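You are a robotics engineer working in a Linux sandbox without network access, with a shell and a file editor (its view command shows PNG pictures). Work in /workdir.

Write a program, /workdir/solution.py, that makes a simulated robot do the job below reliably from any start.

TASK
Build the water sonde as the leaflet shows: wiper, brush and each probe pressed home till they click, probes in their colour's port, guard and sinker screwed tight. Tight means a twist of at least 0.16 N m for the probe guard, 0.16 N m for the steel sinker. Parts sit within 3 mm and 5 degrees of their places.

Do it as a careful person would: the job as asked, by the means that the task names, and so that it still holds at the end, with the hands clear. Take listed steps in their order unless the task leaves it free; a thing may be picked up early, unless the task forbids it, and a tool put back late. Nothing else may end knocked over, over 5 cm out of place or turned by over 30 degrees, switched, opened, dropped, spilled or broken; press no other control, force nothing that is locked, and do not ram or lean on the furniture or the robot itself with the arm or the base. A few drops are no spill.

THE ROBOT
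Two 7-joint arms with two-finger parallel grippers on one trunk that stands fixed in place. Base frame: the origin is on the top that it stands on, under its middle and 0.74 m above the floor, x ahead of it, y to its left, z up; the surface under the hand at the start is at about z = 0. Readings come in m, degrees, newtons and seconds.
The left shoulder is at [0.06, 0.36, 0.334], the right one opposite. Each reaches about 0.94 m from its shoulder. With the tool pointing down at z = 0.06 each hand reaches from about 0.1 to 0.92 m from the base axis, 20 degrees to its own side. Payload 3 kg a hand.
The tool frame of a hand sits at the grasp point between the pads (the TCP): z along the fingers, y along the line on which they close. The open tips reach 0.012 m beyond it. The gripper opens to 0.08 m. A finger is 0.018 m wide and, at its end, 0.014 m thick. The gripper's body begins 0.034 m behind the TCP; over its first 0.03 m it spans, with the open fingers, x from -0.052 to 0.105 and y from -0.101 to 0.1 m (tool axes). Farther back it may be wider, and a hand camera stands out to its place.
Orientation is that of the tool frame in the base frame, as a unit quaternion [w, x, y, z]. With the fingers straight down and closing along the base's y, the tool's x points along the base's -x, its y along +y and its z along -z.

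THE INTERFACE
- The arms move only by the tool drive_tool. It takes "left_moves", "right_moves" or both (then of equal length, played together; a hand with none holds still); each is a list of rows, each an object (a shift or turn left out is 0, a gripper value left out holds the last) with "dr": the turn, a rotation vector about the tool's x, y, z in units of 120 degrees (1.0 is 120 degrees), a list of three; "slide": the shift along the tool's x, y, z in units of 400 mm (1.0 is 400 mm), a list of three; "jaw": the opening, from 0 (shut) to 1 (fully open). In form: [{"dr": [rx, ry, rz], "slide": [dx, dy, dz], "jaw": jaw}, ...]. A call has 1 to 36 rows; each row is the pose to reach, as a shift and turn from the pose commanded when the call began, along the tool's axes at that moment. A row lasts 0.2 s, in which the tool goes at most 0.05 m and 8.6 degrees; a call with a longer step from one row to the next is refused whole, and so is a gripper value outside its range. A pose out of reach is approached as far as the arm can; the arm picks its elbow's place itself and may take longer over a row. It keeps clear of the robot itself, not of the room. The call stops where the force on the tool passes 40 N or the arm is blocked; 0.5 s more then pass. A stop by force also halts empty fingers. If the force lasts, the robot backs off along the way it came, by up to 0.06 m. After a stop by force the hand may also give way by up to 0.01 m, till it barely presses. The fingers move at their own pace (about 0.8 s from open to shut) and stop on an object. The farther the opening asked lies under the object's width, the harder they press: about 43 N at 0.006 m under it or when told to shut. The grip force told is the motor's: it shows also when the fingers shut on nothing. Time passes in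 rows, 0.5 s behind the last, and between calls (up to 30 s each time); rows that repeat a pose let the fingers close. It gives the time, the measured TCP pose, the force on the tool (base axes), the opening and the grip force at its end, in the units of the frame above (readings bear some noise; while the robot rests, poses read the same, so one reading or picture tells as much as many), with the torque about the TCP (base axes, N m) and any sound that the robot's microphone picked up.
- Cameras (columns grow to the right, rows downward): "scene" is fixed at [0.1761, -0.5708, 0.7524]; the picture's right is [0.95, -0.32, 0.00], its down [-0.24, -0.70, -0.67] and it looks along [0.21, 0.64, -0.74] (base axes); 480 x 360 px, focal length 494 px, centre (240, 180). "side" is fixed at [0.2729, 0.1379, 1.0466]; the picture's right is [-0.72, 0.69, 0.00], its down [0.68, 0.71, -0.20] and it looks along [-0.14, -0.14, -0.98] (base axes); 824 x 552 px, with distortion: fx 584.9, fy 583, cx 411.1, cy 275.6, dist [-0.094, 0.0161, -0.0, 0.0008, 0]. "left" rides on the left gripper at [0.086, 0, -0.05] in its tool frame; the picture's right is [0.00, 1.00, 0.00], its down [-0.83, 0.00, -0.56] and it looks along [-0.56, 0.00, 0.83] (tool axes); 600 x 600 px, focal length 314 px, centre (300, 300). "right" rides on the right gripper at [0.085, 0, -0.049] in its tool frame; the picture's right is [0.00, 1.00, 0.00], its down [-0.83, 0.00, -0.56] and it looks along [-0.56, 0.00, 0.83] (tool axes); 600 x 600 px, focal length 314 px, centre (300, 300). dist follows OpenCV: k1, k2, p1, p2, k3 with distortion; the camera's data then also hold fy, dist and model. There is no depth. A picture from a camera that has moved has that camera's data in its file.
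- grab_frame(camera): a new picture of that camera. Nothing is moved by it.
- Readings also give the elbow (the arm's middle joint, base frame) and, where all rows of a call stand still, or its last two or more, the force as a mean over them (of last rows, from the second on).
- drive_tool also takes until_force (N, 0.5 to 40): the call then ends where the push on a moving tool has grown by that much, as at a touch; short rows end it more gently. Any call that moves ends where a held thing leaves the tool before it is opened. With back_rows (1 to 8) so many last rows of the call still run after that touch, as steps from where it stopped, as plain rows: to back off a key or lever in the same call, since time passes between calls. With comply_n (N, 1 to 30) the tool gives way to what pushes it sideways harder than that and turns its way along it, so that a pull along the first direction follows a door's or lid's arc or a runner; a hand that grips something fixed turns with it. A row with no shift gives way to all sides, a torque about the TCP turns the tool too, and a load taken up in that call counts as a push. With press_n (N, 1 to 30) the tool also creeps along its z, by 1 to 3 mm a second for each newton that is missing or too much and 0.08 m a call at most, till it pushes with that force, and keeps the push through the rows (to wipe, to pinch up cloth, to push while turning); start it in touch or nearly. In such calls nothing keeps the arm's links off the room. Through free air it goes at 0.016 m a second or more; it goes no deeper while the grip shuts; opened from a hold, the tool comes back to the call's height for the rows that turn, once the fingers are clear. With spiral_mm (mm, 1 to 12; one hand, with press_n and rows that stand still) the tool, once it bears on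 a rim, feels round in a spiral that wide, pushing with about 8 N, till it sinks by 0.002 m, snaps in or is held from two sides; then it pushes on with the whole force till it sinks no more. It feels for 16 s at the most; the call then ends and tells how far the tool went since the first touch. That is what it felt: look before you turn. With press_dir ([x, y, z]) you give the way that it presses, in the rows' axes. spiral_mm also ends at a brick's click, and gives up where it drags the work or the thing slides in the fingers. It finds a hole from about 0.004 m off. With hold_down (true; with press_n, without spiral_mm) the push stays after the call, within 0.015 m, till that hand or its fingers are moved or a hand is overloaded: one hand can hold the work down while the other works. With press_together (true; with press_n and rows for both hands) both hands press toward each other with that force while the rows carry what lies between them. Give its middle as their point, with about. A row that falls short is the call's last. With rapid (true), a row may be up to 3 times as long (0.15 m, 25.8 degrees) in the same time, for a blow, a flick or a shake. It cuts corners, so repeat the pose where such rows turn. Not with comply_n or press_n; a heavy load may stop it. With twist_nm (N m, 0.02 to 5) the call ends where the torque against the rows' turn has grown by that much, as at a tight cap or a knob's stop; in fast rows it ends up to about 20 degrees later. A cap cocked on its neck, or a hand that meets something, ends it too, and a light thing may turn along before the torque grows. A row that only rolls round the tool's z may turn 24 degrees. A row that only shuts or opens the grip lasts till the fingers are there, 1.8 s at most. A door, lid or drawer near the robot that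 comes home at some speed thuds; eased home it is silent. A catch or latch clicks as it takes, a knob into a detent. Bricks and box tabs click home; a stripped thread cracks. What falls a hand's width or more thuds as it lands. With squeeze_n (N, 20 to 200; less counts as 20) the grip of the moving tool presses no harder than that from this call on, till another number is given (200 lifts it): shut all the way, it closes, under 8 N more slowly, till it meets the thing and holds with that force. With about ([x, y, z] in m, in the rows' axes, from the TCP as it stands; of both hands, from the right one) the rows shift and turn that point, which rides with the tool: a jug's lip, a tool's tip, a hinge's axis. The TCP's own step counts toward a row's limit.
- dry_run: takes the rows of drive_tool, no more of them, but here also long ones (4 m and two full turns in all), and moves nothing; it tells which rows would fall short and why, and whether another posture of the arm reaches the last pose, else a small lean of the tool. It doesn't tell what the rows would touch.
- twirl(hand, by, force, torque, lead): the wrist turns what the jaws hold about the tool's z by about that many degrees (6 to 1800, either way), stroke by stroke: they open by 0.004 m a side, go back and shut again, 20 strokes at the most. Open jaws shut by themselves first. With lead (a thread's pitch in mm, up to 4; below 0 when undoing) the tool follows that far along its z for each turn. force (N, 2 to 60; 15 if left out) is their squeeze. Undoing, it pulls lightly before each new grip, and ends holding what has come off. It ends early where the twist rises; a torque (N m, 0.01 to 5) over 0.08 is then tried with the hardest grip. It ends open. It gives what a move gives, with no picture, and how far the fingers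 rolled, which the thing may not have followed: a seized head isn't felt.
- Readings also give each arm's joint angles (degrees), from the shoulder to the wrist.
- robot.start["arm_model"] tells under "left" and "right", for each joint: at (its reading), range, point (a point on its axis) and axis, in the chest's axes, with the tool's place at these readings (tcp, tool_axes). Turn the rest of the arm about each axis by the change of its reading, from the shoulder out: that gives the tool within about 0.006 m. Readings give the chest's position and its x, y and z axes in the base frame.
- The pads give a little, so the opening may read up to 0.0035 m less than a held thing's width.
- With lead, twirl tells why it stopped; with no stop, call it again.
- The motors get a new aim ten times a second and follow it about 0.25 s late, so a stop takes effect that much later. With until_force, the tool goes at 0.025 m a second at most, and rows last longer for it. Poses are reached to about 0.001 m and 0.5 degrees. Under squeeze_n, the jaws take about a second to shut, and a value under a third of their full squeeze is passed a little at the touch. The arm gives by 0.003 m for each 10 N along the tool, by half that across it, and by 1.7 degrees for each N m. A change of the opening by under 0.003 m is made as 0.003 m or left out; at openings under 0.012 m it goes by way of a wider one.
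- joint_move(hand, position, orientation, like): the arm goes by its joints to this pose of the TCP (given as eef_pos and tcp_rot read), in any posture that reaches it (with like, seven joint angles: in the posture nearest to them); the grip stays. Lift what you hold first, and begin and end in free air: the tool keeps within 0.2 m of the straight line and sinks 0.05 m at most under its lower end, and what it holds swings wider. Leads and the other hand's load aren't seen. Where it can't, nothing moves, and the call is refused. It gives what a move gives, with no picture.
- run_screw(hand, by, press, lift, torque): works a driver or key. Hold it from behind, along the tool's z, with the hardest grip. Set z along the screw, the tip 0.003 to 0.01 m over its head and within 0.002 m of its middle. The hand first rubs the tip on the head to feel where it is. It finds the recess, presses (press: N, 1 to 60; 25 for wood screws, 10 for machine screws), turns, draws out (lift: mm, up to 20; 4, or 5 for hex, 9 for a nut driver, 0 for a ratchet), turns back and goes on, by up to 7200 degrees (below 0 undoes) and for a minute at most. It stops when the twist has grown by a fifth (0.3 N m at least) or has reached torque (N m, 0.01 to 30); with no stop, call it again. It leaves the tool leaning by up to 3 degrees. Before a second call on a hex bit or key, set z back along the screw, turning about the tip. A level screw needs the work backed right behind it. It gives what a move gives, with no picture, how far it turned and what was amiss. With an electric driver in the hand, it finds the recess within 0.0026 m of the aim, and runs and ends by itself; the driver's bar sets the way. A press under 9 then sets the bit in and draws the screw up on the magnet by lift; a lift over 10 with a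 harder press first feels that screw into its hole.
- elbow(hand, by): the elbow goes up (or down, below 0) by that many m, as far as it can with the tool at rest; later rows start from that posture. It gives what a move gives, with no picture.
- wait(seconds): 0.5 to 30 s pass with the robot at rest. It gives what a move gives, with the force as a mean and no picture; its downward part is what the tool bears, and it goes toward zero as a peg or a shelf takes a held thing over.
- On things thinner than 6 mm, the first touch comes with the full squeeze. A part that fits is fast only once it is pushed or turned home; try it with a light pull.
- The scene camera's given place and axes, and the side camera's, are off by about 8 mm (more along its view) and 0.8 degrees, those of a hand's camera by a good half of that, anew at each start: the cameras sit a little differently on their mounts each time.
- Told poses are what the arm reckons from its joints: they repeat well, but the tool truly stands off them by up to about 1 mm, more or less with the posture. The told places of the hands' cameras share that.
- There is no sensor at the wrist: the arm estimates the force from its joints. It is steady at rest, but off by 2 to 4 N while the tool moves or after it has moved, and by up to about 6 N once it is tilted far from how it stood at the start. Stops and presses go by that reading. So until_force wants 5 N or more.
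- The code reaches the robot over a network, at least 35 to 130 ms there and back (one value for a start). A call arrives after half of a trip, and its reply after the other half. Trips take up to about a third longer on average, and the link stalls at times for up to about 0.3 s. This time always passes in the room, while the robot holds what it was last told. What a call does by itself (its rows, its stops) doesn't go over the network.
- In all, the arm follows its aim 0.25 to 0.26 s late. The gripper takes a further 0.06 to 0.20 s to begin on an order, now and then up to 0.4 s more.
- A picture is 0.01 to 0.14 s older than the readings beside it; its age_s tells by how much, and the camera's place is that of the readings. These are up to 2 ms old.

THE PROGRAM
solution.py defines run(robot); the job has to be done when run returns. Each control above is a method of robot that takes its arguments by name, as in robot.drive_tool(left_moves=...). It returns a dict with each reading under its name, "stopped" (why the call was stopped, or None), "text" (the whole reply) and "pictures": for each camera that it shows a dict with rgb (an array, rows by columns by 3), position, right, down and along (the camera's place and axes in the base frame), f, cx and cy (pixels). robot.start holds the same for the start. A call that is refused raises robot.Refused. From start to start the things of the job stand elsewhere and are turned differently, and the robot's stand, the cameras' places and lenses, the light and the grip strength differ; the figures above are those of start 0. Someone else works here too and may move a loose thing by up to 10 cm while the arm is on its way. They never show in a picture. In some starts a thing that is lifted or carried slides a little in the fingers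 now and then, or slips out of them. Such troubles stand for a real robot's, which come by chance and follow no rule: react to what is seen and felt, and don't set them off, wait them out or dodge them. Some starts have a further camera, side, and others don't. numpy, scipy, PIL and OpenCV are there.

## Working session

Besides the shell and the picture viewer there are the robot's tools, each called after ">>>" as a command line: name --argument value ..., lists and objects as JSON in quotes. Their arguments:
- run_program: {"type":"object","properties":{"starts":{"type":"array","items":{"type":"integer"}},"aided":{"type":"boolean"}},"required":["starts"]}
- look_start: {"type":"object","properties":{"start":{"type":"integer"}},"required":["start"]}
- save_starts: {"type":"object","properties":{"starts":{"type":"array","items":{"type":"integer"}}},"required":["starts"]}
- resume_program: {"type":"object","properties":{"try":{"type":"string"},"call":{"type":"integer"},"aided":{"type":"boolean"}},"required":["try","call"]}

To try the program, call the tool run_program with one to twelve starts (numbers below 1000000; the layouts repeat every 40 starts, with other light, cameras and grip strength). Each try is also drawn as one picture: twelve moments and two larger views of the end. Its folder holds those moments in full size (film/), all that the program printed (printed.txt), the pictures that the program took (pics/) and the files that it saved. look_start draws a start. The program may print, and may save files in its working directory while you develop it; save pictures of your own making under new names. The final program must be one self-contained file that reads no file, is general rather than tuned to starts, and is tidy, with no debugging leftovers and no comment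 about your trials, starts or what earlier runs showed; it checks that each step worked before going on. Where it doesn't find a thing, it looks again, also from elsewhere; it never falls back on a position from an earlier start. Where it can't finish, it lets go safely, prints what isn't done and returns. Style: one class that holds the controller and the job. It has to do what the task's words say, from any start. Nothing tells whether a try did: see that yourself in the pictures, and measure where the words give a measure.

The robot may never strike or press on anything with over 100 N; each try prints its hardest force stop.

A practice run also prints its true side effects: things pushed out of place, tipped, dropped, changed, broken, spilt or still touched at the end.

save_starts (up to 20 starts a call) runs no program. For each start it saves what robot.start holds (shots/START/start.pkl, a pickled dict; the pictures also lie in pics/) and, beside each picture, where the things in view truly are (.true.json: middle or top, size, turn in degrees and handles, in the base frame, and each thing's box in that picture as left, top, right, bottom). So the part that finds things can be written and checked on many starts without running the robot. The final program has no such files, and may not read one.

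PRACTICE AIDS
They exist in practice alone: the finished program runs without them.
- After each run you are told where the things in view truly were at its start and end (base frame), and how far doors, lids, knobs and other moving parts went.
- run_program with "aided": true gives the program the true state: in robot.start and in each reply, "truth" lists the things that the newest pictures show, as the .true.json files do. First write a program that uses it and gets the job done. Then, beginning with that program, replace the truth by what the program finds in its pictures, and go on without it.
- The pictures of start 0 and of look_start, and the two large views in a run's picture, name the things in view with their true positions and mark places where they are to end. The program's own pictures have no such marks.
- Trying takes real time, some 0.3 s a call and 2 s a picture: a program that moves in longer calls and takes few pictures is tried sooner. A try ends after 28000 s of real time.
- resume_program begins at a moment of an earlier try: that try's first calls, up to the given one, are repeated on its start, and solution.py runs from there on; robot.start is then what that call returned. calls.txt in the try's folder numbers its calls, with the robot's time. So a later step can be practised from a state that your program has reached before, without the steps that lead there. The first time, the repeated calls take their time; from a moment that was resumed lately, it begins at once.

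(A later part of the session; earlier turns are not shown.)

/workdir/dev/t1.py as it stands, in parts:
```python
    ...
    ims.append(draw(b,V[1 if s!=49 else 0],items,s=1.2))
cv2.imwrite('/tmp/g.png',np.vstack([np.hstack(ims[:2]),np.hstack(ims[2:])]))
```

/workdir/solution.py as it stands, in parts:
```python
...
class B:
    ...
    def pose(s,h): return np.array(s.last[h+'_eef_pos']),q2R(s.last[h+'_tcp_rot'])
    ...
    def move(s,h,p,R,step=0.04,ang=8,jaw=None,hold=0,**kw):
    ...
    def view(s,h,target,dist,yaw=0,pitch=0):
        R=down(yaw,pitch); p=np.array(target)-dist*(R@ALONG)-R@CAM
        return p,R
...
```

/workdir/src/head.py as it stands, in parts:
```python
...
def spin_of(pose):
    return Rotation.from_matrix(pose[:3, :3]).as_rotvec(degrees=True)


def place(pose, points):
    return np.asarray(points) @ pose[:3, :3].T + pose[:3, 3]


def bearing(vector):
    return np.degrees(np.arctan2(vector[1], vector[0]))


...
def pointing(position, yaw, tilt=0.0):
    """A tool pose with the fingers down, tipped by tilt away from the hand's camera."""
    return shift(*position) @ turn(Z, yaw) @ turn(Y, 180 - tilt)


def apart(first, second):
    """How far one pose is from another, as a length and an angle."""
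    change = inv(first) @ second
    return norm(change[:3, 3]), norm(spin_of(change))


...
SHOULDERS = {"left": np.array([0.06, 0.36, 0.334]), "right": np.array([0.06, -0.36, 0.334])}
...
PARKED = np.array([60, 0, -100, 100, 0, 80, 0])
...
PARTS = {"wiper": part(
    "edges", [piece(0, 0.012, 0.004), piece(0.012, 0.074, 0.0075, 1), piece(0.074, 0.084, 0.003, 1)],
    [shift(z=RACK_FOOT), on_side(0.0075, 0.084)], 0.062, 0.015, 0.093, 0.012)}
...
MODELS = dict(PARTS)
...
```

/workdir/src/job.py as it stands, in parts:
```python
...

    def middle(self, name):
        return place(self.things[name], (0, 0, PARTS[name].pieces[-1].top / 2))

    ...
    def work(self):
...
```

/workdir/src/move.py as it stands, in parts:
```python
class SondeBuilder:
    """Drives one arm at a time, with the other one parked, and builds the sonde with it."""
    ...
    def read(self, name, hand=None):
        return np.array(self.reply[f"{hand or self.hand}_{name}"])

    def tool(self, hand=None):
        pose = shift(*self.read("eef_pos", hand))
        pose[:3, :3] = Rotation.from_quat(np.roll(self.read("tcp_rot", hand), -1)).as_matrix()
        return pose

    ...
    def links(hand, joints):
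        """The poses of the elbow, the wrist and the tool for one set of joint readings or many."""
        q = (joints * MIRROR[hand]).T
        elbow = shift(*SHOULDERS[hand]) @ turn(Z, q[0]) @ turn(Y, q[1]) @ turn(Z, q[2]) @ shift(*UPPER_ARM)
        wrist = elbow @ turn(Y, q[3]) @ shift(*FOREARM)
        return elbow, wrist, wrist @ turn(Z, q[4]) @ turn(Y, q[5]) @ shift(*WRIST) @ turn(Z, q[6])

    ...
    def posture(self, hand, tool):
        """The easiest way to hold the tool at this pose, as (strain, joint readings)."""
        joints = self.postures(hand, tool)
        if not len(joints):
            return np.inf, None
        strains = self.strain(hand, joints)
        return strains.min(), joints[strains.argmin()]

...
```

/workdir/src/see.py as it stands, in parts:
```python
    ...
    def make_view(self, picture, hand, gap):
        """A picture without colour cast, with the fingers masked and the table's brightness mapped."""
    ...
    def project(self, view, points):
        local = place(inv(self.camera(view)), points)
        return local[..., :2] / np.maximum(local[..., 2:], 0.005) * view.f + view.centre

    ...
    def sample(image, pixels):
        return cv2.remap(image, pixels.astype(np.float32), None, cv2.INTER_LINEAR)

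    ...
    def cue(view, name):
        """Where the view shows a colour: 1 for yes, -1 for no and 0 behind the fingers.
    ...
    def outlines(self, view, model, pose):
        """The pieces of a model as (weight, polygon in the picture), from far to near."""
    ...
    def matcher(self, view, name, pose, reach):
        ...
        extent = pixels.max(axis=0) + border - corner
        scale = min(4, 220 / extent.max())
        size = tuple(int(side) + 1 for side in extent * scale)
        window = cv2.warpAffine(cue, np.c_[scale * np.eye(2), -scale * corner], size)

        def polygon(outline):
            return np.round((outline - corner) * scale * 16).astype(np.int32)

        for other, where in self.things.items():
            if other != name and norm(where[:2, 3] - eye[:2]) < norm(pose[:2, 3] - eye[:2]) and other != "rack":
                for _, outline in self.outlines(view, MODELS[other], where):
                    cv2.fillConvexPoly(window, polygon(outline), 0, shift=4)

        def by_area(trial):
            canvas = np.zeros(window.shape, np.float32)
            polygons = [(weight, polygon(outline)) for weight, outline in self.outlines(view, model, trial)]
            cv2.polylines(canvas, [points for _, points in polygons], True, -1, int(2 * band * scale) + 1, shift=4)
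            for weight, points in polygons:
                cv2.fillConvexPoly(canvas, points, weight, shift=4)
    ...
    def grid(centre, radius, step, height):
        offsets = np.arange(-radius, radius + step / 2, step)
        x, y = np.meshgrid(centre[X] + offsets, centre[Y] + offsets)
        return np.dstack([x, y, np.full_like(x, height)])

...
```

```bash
        return place(self.things[name], (0, 0, PARTS[name].pieces[-1].top / 2))

    # ---------------------------------------------------------------- planning

    def home(self, name, hand):
        """The pose of a part once it is built in, as this hand reckons it."""
        port = self.ports.get(PARTS[name].cue, turn(Z, 90))
        return self.seats[hand] @ port @ shift(z=PARTS[name].home)

    def effort(self, hand, tool, gap, name):
        """The cost of having the hand at this pose: its strain, and its nearness to other things."""
        points = place(tool, np.vstack([PALM] + self.fingers(gap)))
        room = self.distance(points, (name,)).min() if points[:, Z].min() > 0.0015 else 0
        return self.posture(hand, tool)[0] + 0.01 / room if room > 0.001 else np.inf

    def grasps(self, name):
        """Ways to take a part, as (cost, tilt, tool pose in the part's frame)."""
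        model, pose = PARTS[name], self.things[name]
        upright = pose[Z, Z] > 0.9
        spins = range(0, 360, model.symmetry or (15 if upright else 180))
        for tilt in (0, 12, -12, 25, -25) if upright else (45, -45, 60, -60, 75, -75, 90, -90):
            for spin in spins:
                grasp = shift(z=model.grip) @ turn(Z, spin) @ turn(Y, 180 - tilt)
                points = np.vstack([PALM] + self.fingers(model.width + SLACK))
                lift = 0.002 - place(pose @ grasp, points[len(PALM):])[:, Z].min()
                grasp = inv(pose) @ shift(z=np.clip(lift, 0, 0.008)) @ pose @ grasp
                if self.distance_to([(UPRIGHT, model.pieces)], place(grasp, points)).min() > 0.001:
                    yield abs(tilt) / 10 if upright else 0, tilt, grasp

    def best_goal(self, name, hand, grasp, goals):
        """Among goals and the turns that a part's symmetry allows, the easiest (cost, pose) for this grasp."""
        model, poses = PARTS[name], []
        for goal in goals:
            spins = range(0, 360, model.symmetry or (9 if len(goals) == 1 else 30))
            poses += [goal @ turn(Z, spin) for spin in (spins if goal[Z, Z] > 0.9 else (0, 180))]
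        return min(((self.effort(hand, pose @ grasp, model.width + 0.006, name), pose) for pose in poses),
                   key=lambda option: option[0], default=(np.inf, None))

    def plan(self, name, goals=None):
        """The easiest hand and grasp to take a part to one of the goals, or else home; None if all are bad."""
        model, pose, options = PARTS[name], self.things[name], []
        for hand, (cost, tilt, grasp) in itertools.product(self.seats, list(self.grasps(name))):
            if goals is None and name == "guard" and tilt:
                continue
            cost += self.effort(hand, pose @ grasp, model.width + SLACK, name) + 0.7 * (hand != self.hand)
            cost += sum(4 for failed_hand, tool in self.failed_grasps
                        if failed_hand == hand and max(np.divide(apart(tool, pose @ grasp), (0.01, 20))) < 1)
            options.append(Record(cost=cost, hand=hand, tilt=tilt, grasp=grasp))
        best, tried = Record(cost=WORST), set()
        for option in sorted(options, key=lambda option: option.cost):
            if option.cost < best.cost and (option.hand, option.tilt) not in tried:
                tried.add((option.hand, option.tilt))
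                cost, option.goal = self.best_goal(name, option.hand, option.grasp,
                                                   goals or [self.home(name, option.hand)])
                option.cost += cost
                best = min(best, option, key=lambda option: option.cost)
        return best if best.cost < WORST else None

    def free_spots(self, name):
        """Bare places on the top near the sonde, on the side away from the rack, that a hand reaches well."""
        sonde = self.things["sonde"][:3, 3]
        points = self.grid(sonde, 0.26, 0.02, 0.02)
        room = self.distance(points.reshape(-1, 3), (name,)).reshape(points.shape[:2])
        span = np.min([np.abs(norm(points[..., :2] - SHOULDERS[hand][:2], axis=2) - 0.44)
                       for hand in self.seats], axis=0)
        rack = self.things.get("rack", shift(y=1))[:3, 3] - sonde
        usable = (room > 0.065) & ((points - sonde) @ rack < 0.5 * rack @ rack)
        merit = np.float32(usable * (1 + np.minimum(room, 0.15) - np.maximum(span, 0.1) - span / 10))
        return [shift(*spot[:2]) for spot in self.peaks(merit, points, 1, 4)]

    # ---------------------------------------------------------------- handling the parts

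    def pick(self, name, plan):
        """Looks at the part from just above, takes it and lifts it."""
        model, pose = PARTS[name], self.things[name]
        self.use(plan.hand)
        self.failed_grasps.append((plan.hand, pose @ plan.grasp))
        self.travel(shift(z=HOVER) @ pose @ plan.grasp, model.width + SLACK, HOVER)
        for _ in range(3):
            rating, seen = self.fit(name, pose, [self.look()], 0.005)
            error, pose = apart(pose @ plan.grasp, seen @ plan.grasp)[0], seen
            if rating < SEEN or error > 0.015:
                self.lost.add(name)
                raise RuntimeError("it is not where it was")
            self.settle(shift(z=HOVER) @ pose @ plan.grasp)
            if error < 0.003:
                break
        self.things[name] = pose
        self.lost.add(name)
        if self.lower(HOVER, 8):
            raise RuntimeError("the hand met something on its way down")
        self.settle(pose @ plan.grasp)
        self.set_jaws(0)
        if not self.holds(name):
            raise RuntimeError("the fingers missed it")
        offset = inv(self.tool()) @ self.things.pop(name)
        self.held = Record(name=name, offset=shift(y=-place(offset, (0, 0, model.grip))[Y]) @ offset)
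        self.failed_grasps.pop()
        self.follow([shift(z=0.02) @ self.tool()], [shift(z=HOVER) @ self.tool()])

    def let_go(self):
        """Opens the fingers a little round the held part and notes where it is."""
        held, self.held = self.held, None
        self.note(held.name, self.tool() @ held.offset)
        self.set_jaws(PARTS[held.name].width + 0.008)

    def check_hold(self):
        """Looks at the held part to learn how it sits in the fingers."""
        name, tool = self.held.name, self.tool()
        rating, pose = self.fit(name, tool @ self.held.offset, [self.look()], 0.003, tool,
                                [1, 2, 5] if PARTS[name].symmetry else [1, 2], 1000)
        if rating > SEEN:
            self.held.offset = inv(tool) @ pose

    def put_down(self, goal):
        self.travel(shift(z=HOVER) @ goal @ inv(self.held.offset), depth=HOVER)
        if not self.lower(HOVER + 0.012, 6):
            raise RuntimeError("the top was not felt under it")
        self.press(2, 3)
        self.let_go()
        self.rise(self.tool()[Z, 3] + HOVER)

    def fetch(self, name):
        """Takes a part so that it can be built in, first standing it up or moving it to a better place."""
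        for _ in range(3):
            if name in self.lost or name not in RACKED:
                self.locate(name)
            plan = self.plan(name)
            if plan:
                return self.pick(name, plan)
            spots, rests = self.free_spots(name), PARTS[name].rests
            standing = [spot @ rests[0] for spot in spots if name not in RACKED]
            lying = [spot @ turn(Z, yaw) @ rest for spot in spots[:2] for yaw in range(0, 360, 45) for rest in rests[1:]]
            plan = standing and self.plan(name, standing) or lying and self.plan(name, lying)
            if not plan:
                break
            self.pick(name, plan)
            self.put_down(plan.goal)
        raise RuntimeError("there is no way to take it")

    def height_over_home(self):
        return (self.tool() @ self.held.offset)[Z, 3] - PARTS[self.held.name].home

    def offer(self):
        """Carries the held part over its seat and lowers it until it touches."""
        name = self.held.name
        cost, goal = self.best_goal(name, self.hand, inv(self.held.offset), [self.home(name, self.hand)])
        if cost > WORST:
            raise RuntimeError("its seat cannot be reached with this grasp")
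        top = max([HEAD] + [PARTS[other].home + PARTS[other].pieces[-1].top for other in self.built])
        height = top + 0.02 - goal[Z, 3]
        self.travel(shift(z=height) @ goal @ inv(self.held.offset), depth=height)
        self.check_hold()
        self.clicked = False
        for stage in (height, PARTS[name].entry + 0.006):
            if self.height_over_home() > stage + 0.01 and self.lower(self.height_over_home() - stage):
                return
            self.settle(shift(z=stage) @ goal @ inv(self.held.offset))
        self.lower(stage + 0.004)

    def push_harder(self):
        """Takes the sideways load off a part that is pressed in its seat, and pushes on in small steps."""
        for _ in range(6):
            force = self.read("force")
            if self.clicked or self.drive([self.change_to(shift(*0.00015 * force[:2], -0.001) @ self.tool())]):
                return

    def click_home(self):
        """Presses the offered part into its seat until it clicks."""
        entry = PARTS[self.held.name].entry
        self.press(30, 8)
        if not self.clicked and self.height_over_home() > entry - 0.003:
            self.press(5, 4)
            self.press(30, 4, spiral_mm=4)
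        if not self.clicked and self.height_over_home() < entry - 0.003:
            self.push_harder()
        self.press(2, 6)
        if not self.clicked or self.height_over_home() > 0.005:
            raise RuntimeError("it did not click home")

    def start_thread(self):
        """Feels for the thread until the offered part stands on its start."""
        model = PARTS[self.held.name]
        for _ in range(3):
            if self.height_over_home() < THREAD_TURNS * model.lead + 0.0025:
                return self.press(2, 3)
            self.press(10, 4, spiral_mm=4)
            self.press(2, 3)
            self.lower(self.height_over_home() + 0.002)
        raise RuntimeError("it did not find its thread")

    def take_for_stroke(self, name, turned):
        """Winds the open hand back and grips the part on its thread. Returns the roll that is left."""
        model, (first, last) = PARTS[name], STROKE[self.hand]
        self.set_jaws(model.width + SLACK)
        self.roll((first - self.read("joint angles")[6]) * MIRROR[self.hand][6])
        height = model.grip + model.lead * max(THREAD_TURNS - turned / 360, 0)
        self.settle(pointing(place(self.home(name, self.hand), (0, 0, height)), bearing(self.tool()[:2, Y]) - 90))
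        self.set_jaws(0)
        if not self.holds(name):
            self.lost.add(name)
            raise RuntimeError("it is not on its thread")
        return abs(last - self.read("joint angles")[6])

    def screw_tight(self, name):
        """Turns the part down its thread until it twice resists a twist well above the one asked for."""
        model = PARTS[name]
        grip = place(self.home(name, self.hand), (0, 0, model.grip + THREAD_TURNS * model.lead))
        if self.tool()[Z, Z] > -0.999 or norm(self.tool()[:3, 3] - grip) > 0.01:
            self.rise(self.tool()[Z, 3] + HOVER)
            self.travel(pointing(grip + (0, 0, HOVER), bearing(grip - SHOULDERS[self.hand])), FULL_OPENING, HOVER)
            self.lower(HOVER, 8)
        turned, left, resisted = 0.0, 0.0, False
        while turned < 360 * (THREAD_TURNS + 2):
            if left < 15 or resisted:
                left = self.take_for_stroke(name, turned)
            free = 360 * THREAD_TURNS - 70 - turned
            fast = free > 15 and not resisted
            went, stopped = self.roll(min(left, free) if fast else left, 23 if fast else 4, model.lead, twist_nm=TWIST)
            if stopped and resisted and went < 20:
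                return self.set_jaws(model.width + SLACK)
            turned, left, resisted = turned + went, left - went, bool(stopped)
        raise RuntimeError("it does not get tight")

    def recover(self, name):
        """Frees the hand after a trouble and lifts it clear, with the part if it still holds it."""
        if self.held and not self.holds(name):
            self.let_go()
            self.lost.add(name)
        elif not self.held:
            self.set_jaws(max(self.read("finger_gap"), PARTS[name].width + 0.008))
        self.rise(min(self.tool()[Z, 3] + 0.1, HIGH))

    def build_in(self, name):
        """One step of the leaflet, begun again from where things are if something goes wrong."""
        seated, trouble = False, None
        for _ in range(ATTEMPTS):
            try:
                if trouble:
                    self.recover(name)
                if not seated or name in self.lost:
                    if not self.held:
                        self.fetch(name)
                    self.offer()
                    self.start_thread() if PARTS[name].lead else self.click_home()
                    self.let_go()
                    seated = True
                if PARTS[name].lead:
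                    self.screw_tight(name)
                self.things[name] = shift(z=PARTS[name].home - self.things[name][Z, 3]) @ self.things[name]
                self.rise(self.tool()[Z, 3] + HOVER)
                return self.built.append(name)
            except self.troubles as error:
                trouble = f"{name}: {error}"
                print("Trouble with the", trouble)
        raise RuntimeError(trouble)

    def withdraw(self):
        """Sets down what is still held and takes the hand away."""
        try:
            if self.held and self.holds(self.held.name):
                name = self.held.name
                self.rise(self.tool()[Z, 3] + HOVER)
                self.put_down(self.best_goal(name, self.hand, inv(self.held.offset), self.free_spots(name))[1])
            self.rise(HIGH)
        except self.troubles as error:
            print("Trouble in withdrawing:", error)

    def work(self):
        try:
            self.survey()
            for name in PARTS:
                self.build_in(name)
            print("The sonde is built.")
        except self.troubles as error:
            print(f"Stopped ({error}). Not built in:", ", ".join(name for name in PARTS if name not in self.built))
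        self.withdraw()


def run(robot):
    SondeBuilder(robot).work()
E
python - <<'E'
s=open('/workdir/src/head.py').read()
s=s.replace('PARTS["brush"] = part(','RACKED = tuple(PARTS)\nPARTS["brush"] = part(')
s=s.replace("TWIST, ATTEMPTS = 0.3, 6\n","TWIST, ATTEMPTS, WORKSPACE, SEEN, WORST = 0.3, 6, 0.48, 0.2, 16\n")
open('/workdir/src/head.py','w').write(s)
s=open('/workdir/src/see.py').read()
s=s.replace('''    @staticmethod
    def model(name):
        return MODELS[name if name in MODELS else name.split()[0]]
''','''    def rate(self, name, pose, views):
        return np.mean([self.matcher(view, name, pose, 0)(pose) for view in views])
''').replace("self.model(other)","MODELS[other]")
s=s.replace("ratings = [sum(self.matcher(view, name, pose, 0)(pose) for view in views) for pose in poses]","ratings = [self.rate(name, pose, views) for pose in poses]")
s=s.replace('''        drawn.sort(''','''        if not drawn:
            return []
        drawn.sort(''')
open('/workdir/src/see.py','w').write(s)
E
cat runs/011_start0/calls.txt | head -30 | cut -c1-200; ls runs/015_start42/pics; cat runs/015_start42/pics/*001*.json | head -c 600
```

```text
/dev/vda        252G  2.0G   80G   3% /
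1 3.5 s joint_move
2 3.6 s grab_frame
3 7.0 s joint_move
4 7.0 s dry_run
5 7.1 s dry_run
6 8.3 s drive_tool
7 8.4 s grab_frame
8 9.4 s drive_tool
9 10.6 s drive_tool
10 11.8 s drive_tool
11 12.9 s drive_tool
12 13.0 s grab_frame
13 14.6 s drive_tool
14 15.8 s drive_tool
15 15.9 s grab_frame
16 17.9 s drive_tool
17 20.7 s drive_tool
18 20.8 s grab_frame
19 22.5 s drive_tool
20 23.5 s drive_tool
21 23.6 s grab_frame
22 23.7 s grab_frame
23 25.3 s drive_tool
24 26.5 s drive_tool
25 26.5 s grab_frame
26 27.7 s drive_tool
27 28.9 s drive_tool
28 30.1 s drive_tool
29 31.5 s drive_tool
30 31.6 s grab_frame
000_left.json
000_left.png
000_right.json
000_right.png
000_scene.json
000_scene.png
000_side.json
000_side.png
005_right.json
005_right.png
007_right.json
007_right.png
010_right.json
010_right.png
012_right.json
012_right.png
013_scene.json
013_scene.pngcat: 'runs/015_start42/pics/*001*.json': No such file or directory
```

```bash
cd /workdir; cat > dev/harness.py <<'E'


# ======================================================================= development harness
import pickle, time, traceback
np.set_printoptions(precision=4, suppress=True, linewidth=220)
TRUE = {"wiper": "wiper motor", "red probe": "conductivity probe", "yellow probe": "oxygen probe", "green probe": "turbidity probe",
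        "blue probe": "acidity probe", "purple probe": "nitrate probe", "brush": "wiper brush", "guard": "probe guard", "sinker": "steel sinker"}
LOG = None
def log(*a):
    if LOG: print(*a, file=LOG, flush=True)
    else: print(*a)

class Recorder:
    def __init__(s, robot):
        s.r, s.start, s.Refused, s.n, s.truth = robot, robot.start, robot.Refused, 0, {}
        s.f = open("rec.pkl", "wb"); s.save("start", {}, robot.start)
    def save(s, name, kw, reply):
        reply = dict(reply)
        for t in reply.get("truth") or []: s.truth[t["name"]] = t
        reply["pictures"] = {c: dict(p, rgb=cv2.imencode(".png", p["rgb"])[1]) for c, p in (reply.get("pictures") or {}).items() if c in SHOULDERS}
        pickle.dump((name, kw, reply), s.f); s.f.flush()
    def __getattr__(s, name):
        def call(**kw):
            s.n += 1
            try: l = getattr(s.r, name)(**kw)
            except s.Refused as e:
                log(f"  #{s.n} {name} REFUSED {e}"); pickle.dump((name, kw, str(e)), s.f); raise
            s.save(name, kw, l)
            h = kw.get("hand") or ("left" if "left_moves" in kw else "right")
            if name in ("drive_tool", "joint_move"):
                known = ("time", "left_", "right_", "chest", "left j", "right j", "stops so", "truth")
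                extra = [x[:200] for x in l["text"].split("\n") if not x.startswith(known)]
                opt = {k: v for k, v in kw.items() if not k.endswith("moves") and k not in ("press_dir", "hand", "position", "orientation", "like")}
                f = lambda k, d: " ".join(f"{v:.{d}f}" for v in l[h + k])
                log(f"  #{s.n} t{l['time']} {h[0]} {len(kw.get(h + '_moves', ''))or 'JM'} {opt or ''} p[{f('_eef_pos', 4)}] F[{f('_force', 0)}] Tz{l[h + '_wrist_torque'][2]:.2f} g{l[h + '_finger_gap']} q[{f('_joint angles', 0)}]", *extra)
            elif name == "dry_run" and "short" in l["text"]: log(f"  #{s.n} dry", l["text"][:300])
            return l
        return call

class Dev(SondeBuilder):
    def err(s, name, pose):
        t = s.robot.truth.get(TRUE.get(name))
        if not t or pose is None: return ""
        e = (place(pose, (0, 0, PARTS[name].pieces[-1].top / 2)) - t["centre"]) * 1e3
        return f"err[{e[0]:.1f} {e[1]:.1f} {e[2]:.1f}] yaw {bearing(pose[:2, X] if pose[Z, Z] > .9 else pose[:2, Z]):.1f} true {t['yaw']} tilt {t['tilt']}"
    def look(s):
        v = super().look(); v.n = s.robot.n; return v
    def note(s, name, pose):
        super().note(name, pose); log("note", name, pose[:3, 3], s.err(name, pose))
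    def fit(s, name, pose, views, reach, *a):
        r, p = super().fit(name, pose, views, reach, *a)
        if a or reach == 0.005: log("held" if a else "hover", name, f"#{views[0].n} r{r:.2f} d", (p - pose)[:3, 3].round(4) * 1e3, s.err(name, p))
        return r, p
    def find(s, name, views, *a):
        r, p = super().find(name, views, *a)
        if "ring" not in name: log("find", name, [v.n for v in views], f"r{r:.2f}", s.err(name, p))
        return r, p
    def calibrate(s, rings):
        super().calibrate(rings); c = s.corrections[s.hand]; p = s.seats[s.hand]
        log("calib", s.hand, c[:3, 3].round(4) * 1e3, spin_of(c).round(2), "sonde", p[:2, 3], round(bearing(p[:2, X]), 2), {k: round(bearing(v[:2, 3])) for k, v in s.ports.items()})
    def plan(s, name, goals=None):
        t = time.time(); p = super().plan(name, goals)
        log("plan", name, len(goals or ""), p and f"{p.hand} tilt {p.tilt} cost {p.cost:.1f} goal {p.goal[:3, 3]}", f"{time.time() - t:.1f}s"); return p
    def recover(s, name):
        log("RECOVER", name); super().recover(name)
    def build_in(s, name):
        log("=====", name); super().build_in(name)
    def survey(s):
        super().survey()
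        if ONLY_SURVEY: print("lost", s.lost); raise RuntimeError("survey only")

ONLY_SURVEY = False
def run(robot):
    global LOG
    LOG = open("log.txt", "w")
    b = Dev(Recorder(robot))
    try: b.work()
    except Exception: print(traceback.format_exc()[-900:])
    print("time", b.reply["time"])
E
cat > mk.sh <<'E'
#!/bin/bash
# mk.sh [dev [extra python line]]
cd /workdir
cat src/head.py src/move.py src/see.py src/job.py > solution.py
if [ "$1" = dev ]; then cat dev/harness.py >> solution.py; echo "$2" >> solution.py; fi
python -c "import solution" && wc -l solution.py; rm -rf __pycache__
E
chmod +x mk.sh; ./mk.sh dev "ONLY_SURVEY = True"
cat > dev/fake.py <<'E'
import sys,pickle,glob,time,json
src=''.join(open(f'/workdir/{f}.py').read() for f in('src/head','src/move','src/see','src/job','dev/harness'))
open('/tmp/all.py','w').write(src); exec(compile(src,'/tmp/all.py','exec'))
class Refused(Exception): pass
def records(run):
    out=[]; f=open(glob.glob(f'/workdir/runs/{run}*/rec.pkl')[0],'rb')
    while True:
        try: out.append(pickle.load(f))
        except EOFError: return out
def decode(reply): return dict(reply,pictures={c:dict(p,rgb=cv2.imdecode(p['rgb'],1)) for c,p in reply['pictures'].items()})
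class Replay:
    """Plays back a recorded try; stops where the program leaves the record."""
    def __init__(s,run,upto=10**9):
        s.rec=records(run); s.start=decode(s.rec[0][2]); s.Refused=Refused; s.n=0; s.truth={}; s.upto=upto
    def __getattr__(s,name):
        def call(**kw):
            s.n+=1
            if s.n>=len(s.rec) or s.n>s.upto or s.rec[s.n][0]!=name: raise EOFError(s.n)
            r=s.rec[s.n][2]
            if isinstance(r,str): raise Refused(r)
            for t in r.get('truth') or []: s.truth[t['name']]=t
            return decode(r)
        return call
def draw(b,view,items,s=2):
    im=np.clip(view.rgb[...,::-1]*170/np.median(view.light),0,255).astype(np.uint8); im[~view.clear]=im[~view.clear]*0.75; im=cv2.resize(im,None,fx=s,fy=s,interpolation=cv2.INTER_CUBIC)
    for n,p in items:
        if p is not None:
            for w,o in b.outlines(view,MODELS[n],p): cv2.polylines(im,[np.round(((o+.5)*s-.5)*16).astype(np.int32)],True,(0,255,255),1,cv2.LINE_AA,4)
    return np.ascontiguousarray(im[::-1,::-1])
E
cd dev; python - <<'E'
from fake import *
d=pickle.load(open('/workdir/shots/0/start.pkl','rb'))
b=SondeBuilder(Record(start=d,Refused=Refused))
for h in SHOULDERS:
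    q=b.read('joint angles',h); print(apart(b.links(h,q)[2],b.tool(h)))
    t=time.time(); c,j=b.posture(h,b.tool(h)); print(c,j,q,apart(b.links(h,j)[2],b.tool(h)),time.time()-t)
print(b.links('left',PARKED)[2])
for r in(0.16,0.18,0.2,0.22,0.25,0.28,0.32,0.4,0.5,0.6,0.7,0.75,0.8):
    c,j=min((b.posture('right',pointing((0.06+r,-0.36,0.066),y)) for y in range(0,360,30)),key=lambda o:o[0]); print(r,round(c,1),None if j is None else j.round())
E
```

```text
1136 solution.py
(np.float64(0.00036823942015202387), np.float64(0.1681225871933848))
0.01117428326953225 [  1.0009 -23.9417  -0.0013 142.0412  -0.0006  61.9005   1.    ] [  0.4 -24.    0.6 142.1   0.2  61.9   0.7] (np.float64(1.6653345369377348e-16), np.float64(1.5157820179662178e-14)) 0.0016095638275146484
(np.float64(0.0005780967735494622), np.float64(0.08828457827269218))
0.139018707707863 [ 18.2738   8.944   14.9265 104.3419  -2.4928  67.0307  34.    ] [ 27.6   8.7   5.  104.4  -0.8  67.   32.8] (np.float64(2.0014830212433605e-16), np.float64(1.2934754177761706e-14)) 0.0012288093566894531
[[-0.766  -0.6428  0.      0.4913]
 [-0.6428  0.766   0.      0.7219]
 [-0.      0.     -1.      0.4576]
 [ 0.      0.      0.      1.    ]]
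0.16 21.4 [  42.    6.  -60.  171. -142.   -8.    4.]
0.18 19.4 [-50.   9.  70. 171. 127. -10. -47.]
0.2 19.7 [  49.   12.  -67.  168. -123.  -13.   76.]
0.22 20.7 [  45.   15.  -61.  163. -126.  -16.  -68.]
0.25 23.2 [ -41.   18.   54.  157.  129.  -19. -119.]
0.28 4.7 [-97.  19.  76. 169. -72.  19.  79.]
0.32 2.7 [-82.  17.  66. 164. -61.  18.  73.]
0.4 0.6 [ -13.   12.   11.  155.  -10.   14. -173.]
0.5 0.2 [ -2.  21.   1. 137.  -1.  22.  31.]
0.6 0.3 [  -1.   33.    1.  116.   -1.   32. -119.]
0.7 0.5 [-1. 46.  2. 90. -2. 44.  1.]
0.75 0.7 [  -1.   56.    2.   72.   -2.   52. -119.]
0.8 0.9 [-1. 73.  3. 40. -4. 67. 91.]
```

>>> run_program --starts '[48,49]' --aided true

```text
start 48: the program ran to its end; ended at 52 s after 27 calls; force stops 0; side effects: none; picture: runs/016_start48/film.png
truly, at the start (base frame, m): wiper motor middle [0.199, 0.227, 0.052], turned -120.0 degrees; acidity probe middle [0.268, 0.245, 0.047], turned -120.0 degrees; conductivity probe middle [0.249, 0.314, 0.047], turned -120.0 degrees; oxygen probe middle [0.243, 0.202, 0.047], turned -120.0 degrees; turbidity probe middle [0.224, 0.27, 0.047], turned -120.0 degrees; nitrate probe middle [0.292, 0.289, 0.047], turned -120.0 degrees; wiper brush middle [0.327, -0.224, 0.008], turned -29.0 degrees; probe guard middle [0.144, -0.006, 0.043], turned -147.0 degrees; steel sinker middle [0.493, -0.222, 0.011], turned -131.0 degrees; leaflet middle [0.541, 0.048, 0.133], turned -88.0 degrees; bleed knob middle [0.39, 0.46, 0.01], turned -90.0 degrees; extraction cartridge middle [0.295, 0.441, 0.047], turned -90.0 degrees; vacuum gauge middle [0.4, 0.55, 0.017], turned -90.0 degrees; extraction cartridge middle [0.295, 0.487, 0.047], turned -90.0 degrees; extraction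 cartridge middle [0.295, 0.533, 0.047], turned -90.0 degrees
truly, at the end (base frame, m): wiper motor middle [0.199, 0.227, 0.052], turned -120.0 degrees; acidity probe middle [0.268, 0.245, 0.047], turned -120.0 degrees; conductivity probe middle [0.249, 0.314, 0.047], turned -120.0 degrees; oxygen probe middle [0.243, 0.202, 0.047], turned -120.0 degrees; turbidity probe middle [0.224, 0.27, 0.047], turned -120.0 degrees; nitrate probe middle [0.292, 0.289, 0.047], turned -120.0 degrees; wiper brush middle [0.327, -0.224, 0.008], turned -29.0 degrees; probe guard middle [0.144, -0.006, 0.043], turned -147.0 degrees; steel sinker middle [0.493, -0.222, 0.011], turned -131.0 degrees; leaflet middle [0.604, 0.74, 0.133], turned -90.0 degrees; leaflet middle [0.541, 0.048, 0.133], turned -88.0 degrees
Stopped (the port rings are not seen clearly). Not built in: wiper, red probe, yellow probe, green probe, blue probe, purple probe, brush, guard, sinker
time 51.6

start 49: the program ran to its end; ended at 36 s after 22 calls; force stops 0; side effects: none; picture: runs/016_start49/film.png
truly, at the start (base frame, m): wiper motor middle [0.269, -0.404, 0.052], turned -74.0 degrees; acidity probe middle [0.303, -0.342, 0.047], turned -74.0 degrees; conductivity probe middle [0.241, -0.308, 0.047], turned -74.0 degrees; oxygen probe middle [0.317, -0.39, 0.047], turned -74.0 degrees; turbidity probe middle [0.255, -0.356, 0.047], turned -74.0 degrees; nitrate probe middle [0.289, -0.294, 0.047], turned -74.0 degrees; wiper brush middle [0.383, -0.382, 0.008], turned -70.0 degrees; probe guard middle [0.403, -0.688, 0.043], turned -82.0 degrees; steel sinker middle [0.248, -0.694, 0.011], turned 115.0 degrees; vacuum gauge middle [0.4, 0.0, 0.017], turned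 -90.0 degrees; leaflet middle [0.604, 0.19, 0.133], turned -90.0 degrees; bleed knob middle [0.39, -0.09, 0.01], turned -90.0 degrees; probe block middle [0.279, -0.349, 0.011], turned -74.0 degrees; leaflet middle [0.604, -0.55, 0.133], turned -90.0 degrees; extraction cartridge middle [0.295, -0.063, 0.047], turned -90.0 degrees; extraction cartridge middle [0.295, -0.017, 0.047], turned -90.0 degrees
truly, at the end (base frame, m): wiper motor middle [0.269, -0.404, 0.052], turned -74.0 degrees; acidity probe middle [0.303, -0.342, 0.047], turned -74.0 degrees; conductivity probe middle [0.241, -0.308, 0.047], turned -74.0 degrees; oxygen probe middle [0.317, -0.39, 0.047], turned -74.0 degrees; turbidity probe middle [0.255, -0.356, 0.047], turned -74.0 degrees; nitrate probe middle [0.289, -0.294, 0.047], turned -74.0 degrees; wiper brush middle [0.383, -0.382, 0.008], turned -70.0 degrees; probe guard middle [0.403, -0.688, 0.043], turned -82.0 degrees; steel sinker middle [0.248, -0.694, 0.011], turned 115.0 degrees; extraction cartridge middle [0.295, -0.017, 0.047], turned -90.0 degrees; extraction cartridge middle [0.295, -0.063, 0.047], turned -90.0 degrees; extraction cartridge middle [0.295, 0.029, 0.047], turned -90.0 degrees; extraction cartridge middle [0.295, -0.109, 0.047], turned -90.0 degrees; vacuum gauge middle [0.4, 0.0, 0.017], turned -90.0 degrees; flow valve middle [0.245, -0.017, 0.025], turned -90.0 degrees; flow valve middle [0.245, -0.063, 0.025], turned -90.0 degrees
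Stopped (the sonde is not found). Not built in: wiper, red probe, yellow probe, green probe, blue probe, purple probe, brush, guard, sinker
time 36.4
```

```bash
cd /workdir; cut -c1-220 runs/016_start48/log.txt; cut -c1-200 runs/016_start49/log.txt; cd dev; cat > t2.py <<'E'
from fake import *
class D(Dev):
    def find(s,name,views,*a):
        r,p=super().find(name,views,*a); print(name,views[0].n,round(r,2),None if p is None else p[:2,3]); s.last.setdefault(views[0].n,(views[0],[]))[1].append((name,p)); return r,p
b=D(Replay(sys.argv[1])); b.last={}
try: b.work()
except EOFError: pass
ims=[draw(b,v,it,1) for v,it in b.last.values()]
while len(ims)%3: ims.append(ims[0]*0)
if ims: cv2.imwrite('/tmp/g.png',np.vstack([np.hstack(ims[k:k+3]) for k in range(0,len(ims),3)]))
E
python t2.py 016_start49;python t2.py 016_start48
```

```text
  #1 t1.2 r 3  p[0.5861 -0.1795 0.4502] F[0 0 -1] Tz-0.15 g0.0799 q[14 -1 5 102 0 79 19]
  #2 t5.6 r JM  p[0.4915 -0.7214 0.4578] F[1 0 -0] Tz-0.06 g0.0799 q[-16 0 -24 100 0 80 0]
  #3 t8.4 l 11  p[0.2701 0.2201 0.4299] F[1 1 -0] Tz-0.08 g0.0799 q[11 -53 13 145 13 96 18]
  #5 t10.9 l 9  p[0.2692 -0.0004 0.4305] F[0 0 -1] Tz-0.14 g0.0799 q[14 -28 35 126 23 86 40]
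  #7 t11.9 l 1  p[0.2698 0.0001 0.4502] F[1 1 -1] Tz-0.23 g0.0799 q[13 -28 34 123 22 89 41]
  #8 t16.4 l JM  p[0.4910 0.7220 0.4579] F[-0 0 -1] Tz-0.16 g0.0799 q[52 0 -92 100 0 80 -0]
  #9 t19.1 r 11  p[0.2691 -0.5007 0.4298] F[0 0 1] Tz0.04 g0.0799 q[-12 -52 -12 145 -13 96 -19]
  #11 t22.4 r 9  p[0.2703 -0.2601 0.4299] F[1 -1 0] Tz-0.21 g0.0799 q[0 -57 14 147 13 99 8]
  #13 t25.1 r 9  p[0.2694 -0.0208 0.4291] F[1 -0 0] Tz0.03 g0.0799 q[2 -36 41 128 28 90 33]
  #15 t29.0 r 15  p[0.2907 0.0019 0.2504] F[0 1 1] Tz-0.08 g0.0799 q[11 -19 46 146 19 49 -14]
  #17 t32.9 r 15  p[0.2856 0.0120 0.1703] F[1 -0 1] Tz-0.13 g0.0799 q[-20 -13 81 149 23 36 65]
  #19 t35.2 r 7  p[0.2865 0.0104 0.4490] F[1 0 -1] Tz-0.19 g0.0799 q[1 -36 45 124 24 83 59]
  #20 t38.2 r JM  p[0.3184 0.0055 0.4497] F[-0 0 1] Tz0.08 g0.0799 q[79 -22 -20 123 -8 78 4]
  #21 t41.0 r 11  p[0.3172 0.0054 0.1701] F[0 1 0] Tz-0.15 g0.0799 q[78 -1 -23 147 -0 34 -3]
  #23 t45.2 r 17  p[0.2956 -0.0419 0.2402] F[1 -0 0] Tz0.04 g0.0799 q[86 -22 -34 153 -17 47 -76]
  #25 t49.3 r 16  p[0.2910 -0.0013 0.1798] F[0 -0 1] Tz0.00 g0.0799 q[110 -9 -55 150 -13 36 -161]
  #27 t51.6 r 7  p[0.2903 -0.0022 0.4504] F[0 -0 -1] Tz-0.07 g0.0799 q[104 -32 -37 126 -19 82 -153]
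  #1 t1.2 r 3  p[0.3760 -0.4150 0.4497] F[-0 0 -2] Tz0.01 g0.0799 q[-8 -44 -1 140 -1 83 -9]
  #2 t4.8 r JM  p[0.4913 -0.7215 0.4573] F[2 1 1] Tz0.09 g0.0799 q[47 -2 -86 100 -2 80 1]
  #3 t8.6 l 16  p[0.2698 0.2199 0.4297] F[1 -1 0] Tz0.00 g0.0799 q[30 -51 0 146 5 94 30]
  #5 t11.2 l 9  p[0.2699 -0.0003 0.4303] F[1 1 1] Tz-0.02 g0.0799 q[34 -24 18 126 15 83 48]
  #7 t12.3 l 1  p[0.2710 0.0005 0.4501] F[-0 -1 0] Tz0.06 g0.0799 q[34 -24 18 123 15 86 48]
  #8 t16.2 l JM  p[0.4910 0.7222 0.4572] F[1 -2 1] Tz0.15 g0.0799 q[49 0 -89 100 0 80 -0]
  #9 t19.4 r JM  p[0.2696 -0.4998 0.4501] F[1 -2 -0] Tz0.13 g0.0799 q[-23 -51 -4 142 -8 97 -26]
  #10 t20.6 r 3  p[0.2704 -0.4996 0.4297] F[-1 -2 1] Tz0.12 g0.0799 q[-22 -51 -5 146 -8 94 -25]
  #12 t23.3 r 9  p[0.2696 -0.2602 0.4297] F[-2 -2 -1] Tz0.14 g0.0799 q[-10 -59 20 146 17 101 1]
  #14 t25.9 r 9  p[0.2698 -0.0204 0.4308] F[-2 -1 2] Tz0.04 g0.0799 q[-10 -43 48 127 35 95 26]
  #16 t29.8 r 15  p[0.3591 -0.5003 0.4297] F[0 3 1] Tz0.08 g0.0799 q[-31 -36 6 136 -1 88 -26]
  #18 t32.5 r 9  p[0.3605 -0.2598 0.4301] F[1 -2 1] Tz0.08 g0.0799 q[-20 -43 26 137 18 93 -2]
  #20 t35.1 r 9  p[0.3594 -0.0200 0.4302] F[2 -1 1] Tz0.12 g0.0799 q[-19 -28 53 118 27 89 26]
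  #22 t36.4 r 1  p[0.3589 -0.0202 0.4497] F[2 0 -2] Tz0.09 g0.0799 q[-18 -28 52 115 26 92 27]
Stopped (the sonde is not found). Not built in: wiper, red probe, yellow probe, green probe, blue probe, purple probe, brush, guard, sinker
red ring 12 0.78 [ 0.2816 -0.0266]
yellow ring 12 0.74 [ 0.3141 -0.0162]
green ring 12 0.62 [0.3143 0.0187]
blue ring 12 0.75 [0.2613 0.0012]
purple ring 12 0.69 [0.2817 0.0291]
red ring 16 0.77 [ 0.2817 -0.0282]
yellow ring 16 0.07 [ 0.3194 -0.0107]
green ring 16 0.08 [0.3191 0.0141]
blue ring 16 0.73 [ 0.2616 -0.0005]
purple ring 16 0.07 [0.2783 0.0299]
red ring 18 0.06 [ 0.2868 -0.0318]
yellow ring 18 0.08 [ 0.3155 -0.0195]
green ring 18 0.07 [0.3192 0.0114]
blue ring 18 0.77 [ 0.2609 -0.0009]
purple ring 18 0.78 [0.2809 0.0264]
red ring 22 0.75 [ 0.2815 -0.0288]
yellow ring 22 0.76 [ 0.3139 -0.0181]
green ring 22 0.07 [0.3149 0.0184]
blue ring 22 0.75 [ 0.2614 -0.0012]
purple ring 22 0.07 [0.2778 0.028 ]
red ring 24 0.79 [ 0.2816 -0.0287]
yellow ring 24 0.78 [ 0.314  -0.0182]
green ring 24 0.07 [0.3093 0.0242]
blue ring 24 0.08 [ 0.2595 -0.0043]
purple ring 24 0.08 [0.2866 0.0302]
red ring 26 0.07 [ 0.2784 -0.0296]
yellow ring 26 0.05 [ 0.3199 -0.0123]
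green ring 26 0.76 [0.3139 0.0163]
blue ring 26 0.07 [ 0.2597 -0.0051]
purple ring 26 0.76 [0.2814 0.0268]
Stopped (the port rings are not seen clearly). Not built in: wiper, red probe, yellow probe, green probe, blue probe, purple probe, brush, guard, sinker
```

View /tmp/g.png

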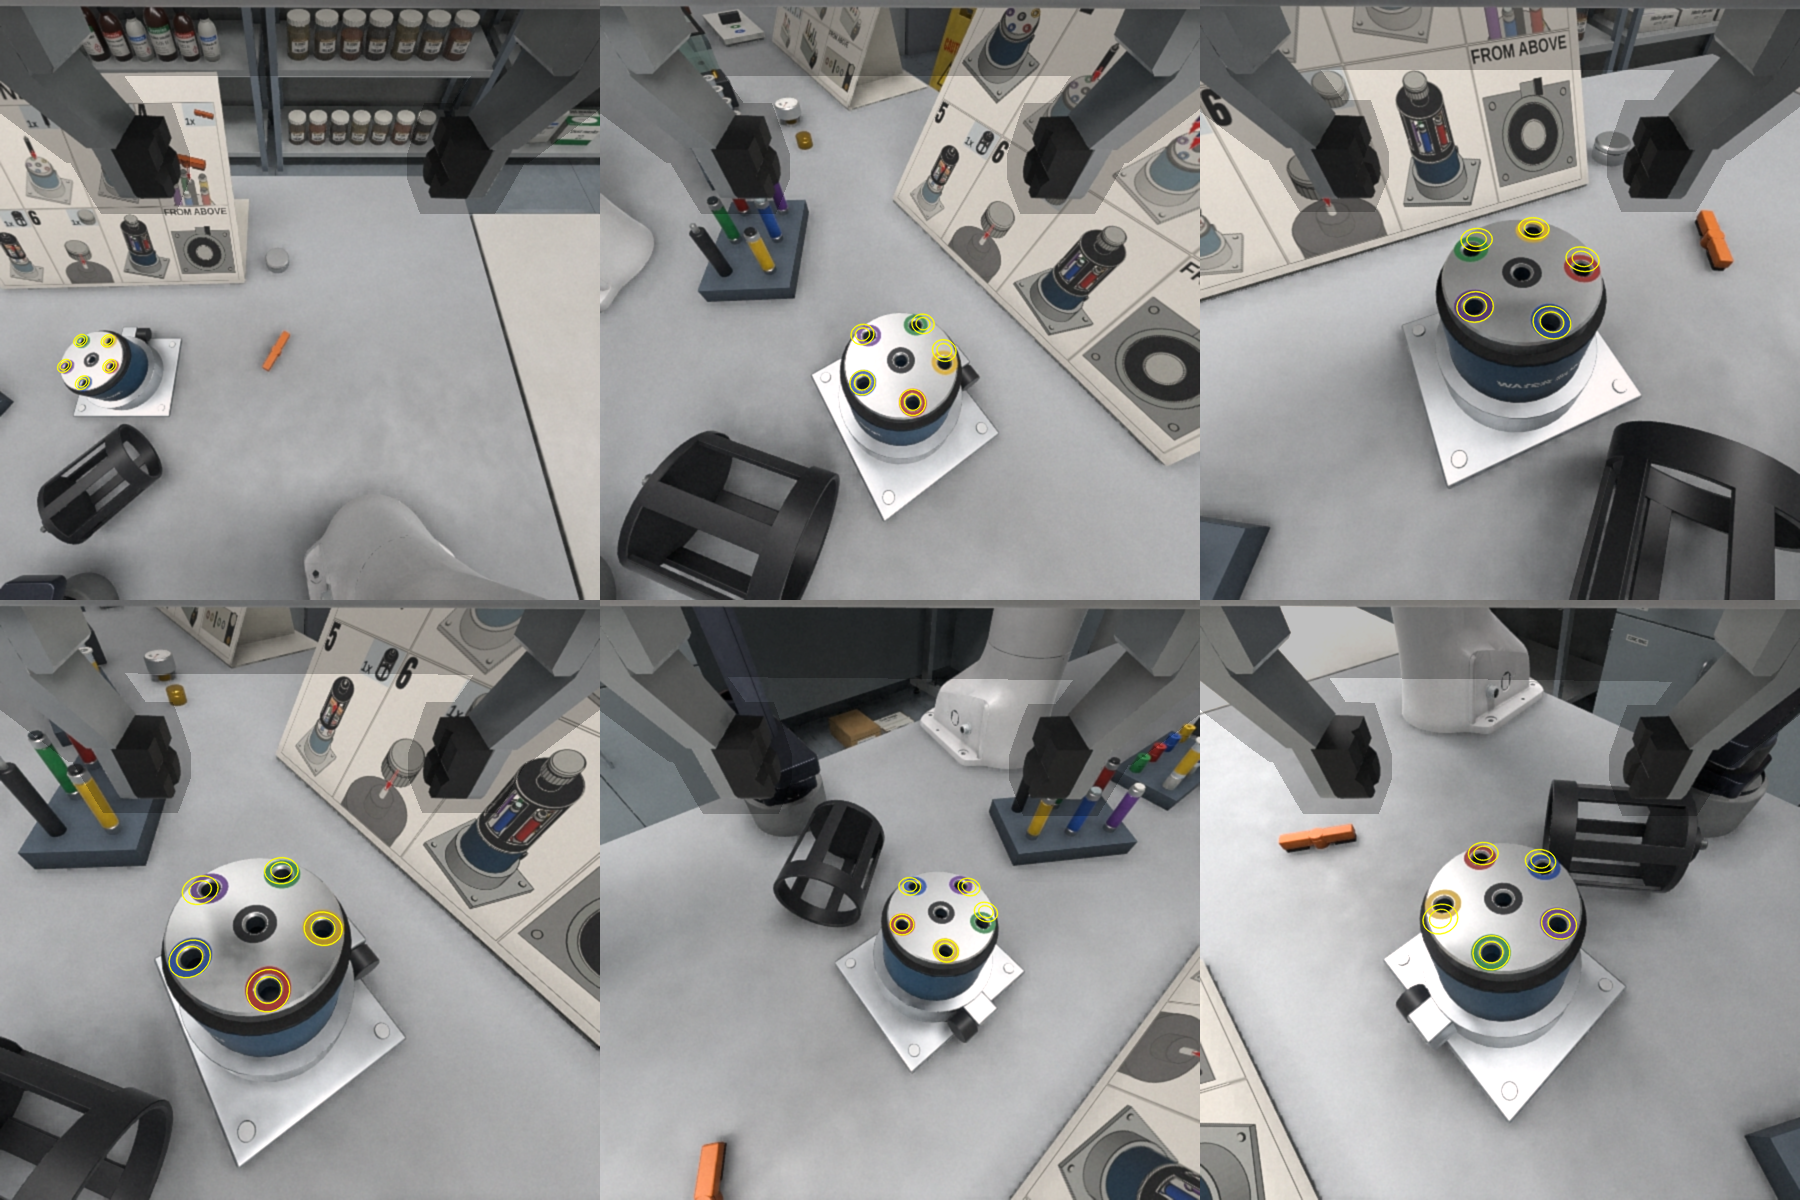

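```bash
cd /workdir; python - <<'E'
s=open('/workdir/src/see.py').read()
s=s.replace('''        for other, where in self.things.items():
            if other != name and norm(where[:2, 3] - eye[:2]) < norm(pose[:2, 3] - eye[:2]) and other != "rack":
''','''        middle = self.middle(name, pose)
        for other, where in self.things.items():
            centre = self.middle(other, where)
            if other != name and norm(centre[:2] - eye[:2]) < norm(middle[:2] - eye[:2]) and 2 * centre[Z] > middle[Z]:
''')
s=s.replace('''    def rate(self''','''    def middle(self, name, pose=None):
        return place(self.things[name] if pose is None else pose, (0, 0, MODELS[name].pieces[-1].top / 2))

    def rate(self''')
open('/workdir/src/see.py','w').write(s)
s=open('/workdir/src/job.py').read()
a=s.index("    def middle(self"); b=s.index("    # ---------------------------------------------------------------- planning")
s=s[:a]+s[b:]
open('/workdir/src/job.py','w').write(s)
E
cd dev; cat >> fake.py <<'E'
def allviews(run,b=None):
    """Every picture of a try as a view, with the call number and the truth at that time."""
    rec=records(run); b=b or Dev(Record(start=decode(rec[0][2]),Refused=Refused,truth={},n=0)); last=rec[0][2]; V=[]
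    for n,(name,kw,r) in enumerate(rec):
        if isinstance(r,str): continue
        if 'left_finger_gap' in r: last=r
        if name=='grab_frame':
            h=kw['camera']; v=b.make_view(decode(r)['pictures'][h],h,last[h+'_finger_gap']); v.n=n; v.truth={t['name']:t for t in r.get('truth') or []}; V.append(v)
    return b,V
E
python - <<'E'
from fake import *
for run in('016_start48','016_start49'):
    b,V=allviews(run)
    for view in V[:6]:
        step=0.002; self=b
        circle = np.uint8(np.abs(np.hypot(*np.mgrid[-18:19, -18:19]) - PORT_CIRCLE / step) < 2)
        points = self.grid(view.tool[:3, 3], 0.34, step, HEAD); pixels = self.project(view, points)
        layers = [cv2.GaussianBlur(np.maximum(self.sample(self.cue(view, colour), pixels), 0), (0, 0), 2.5) for colour in COLOURS]
        D=np.array([cv2.dilate(layer, circle) for layer in layers]); ev=D.min(0); k=np.unravel_index(ev.argmax(),ev.shape)
        print(view.n,view.hand,ev.max(),points[k],D[:,k[0],k[1]], b.casts[view.hand])
E
```

```text
4 left 0.04401335 [0.2922 0.0038 0.105 ] [0.3521 0.4218 0.0528 0.2377 0.044 ] [0.9631 1.0163 1.0214]
6 left 0.056071837 [0.283  0.0013 0.105 ] [0.3308 0.2789 0.0591 0.1896 0.0561] [0.9631 1.0163 1.0214]
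10 right 0.0 [-0.071  -0.8405  0.105 ] [0. 0. 0. 0. 0.] [0.9671 1.0099 1.0243]
12 right 0.17114086 [ 0.2944 -0.0083  0.105 ] [0.3237 0.3441 0.1711 0.3031 0.1878] [0.9671 1.0099 1.0243]
14 right 0.11243334 [0.2774 0.0016 0.105 ] [0.345  0.2289 0.1137 0.1636 0.1124] [0.9671 1.0099 1.0243]
16 right 0.18496291 [ 0.2825 -0.0029  0.105 ] [0.2372 0.2834 0.2479 0.2075 0.185 ] [0.9671 1.0099 1.0243]
4 left 0.0 [-0.0705 -0.1202  0.105 ] [0. 0. 0. 0. 0.] [1.014  0.9975 0.9896]
6 left 0.055596508 [ 0.2761 -0.2985  0.105 ] [0.0628 0.0556 0.5455 0.5288 0.0708] [1.014  0.9975 0.9896]
11 right 0.04962563 [ 0.2926 -0.5539  0.105 ] [0.302  0.3853 0.0496 0.217  0.0782] [0.9952 1.0048 1.0002]
13 right 0.01750398 [ 0.3018 -0.5521  0.105 ] [0.3065 0.3105 0.0175 0.1779 0.047 ] [0.9952 1.0048 1.0002]
15 right 0.060483832 [ 0.272  -0.3022  0.105 ] [0.0722 0.0605 0.5328 0.5111 0.1219] [0.9952 1.0048 1.0002]
17 right 0.019530917 [ 0.2995 -0.552   0.105 ] [0.284  0.3216 0.0195 0.1257 0.0258] [0.9952 1.0048 1.0002]
```

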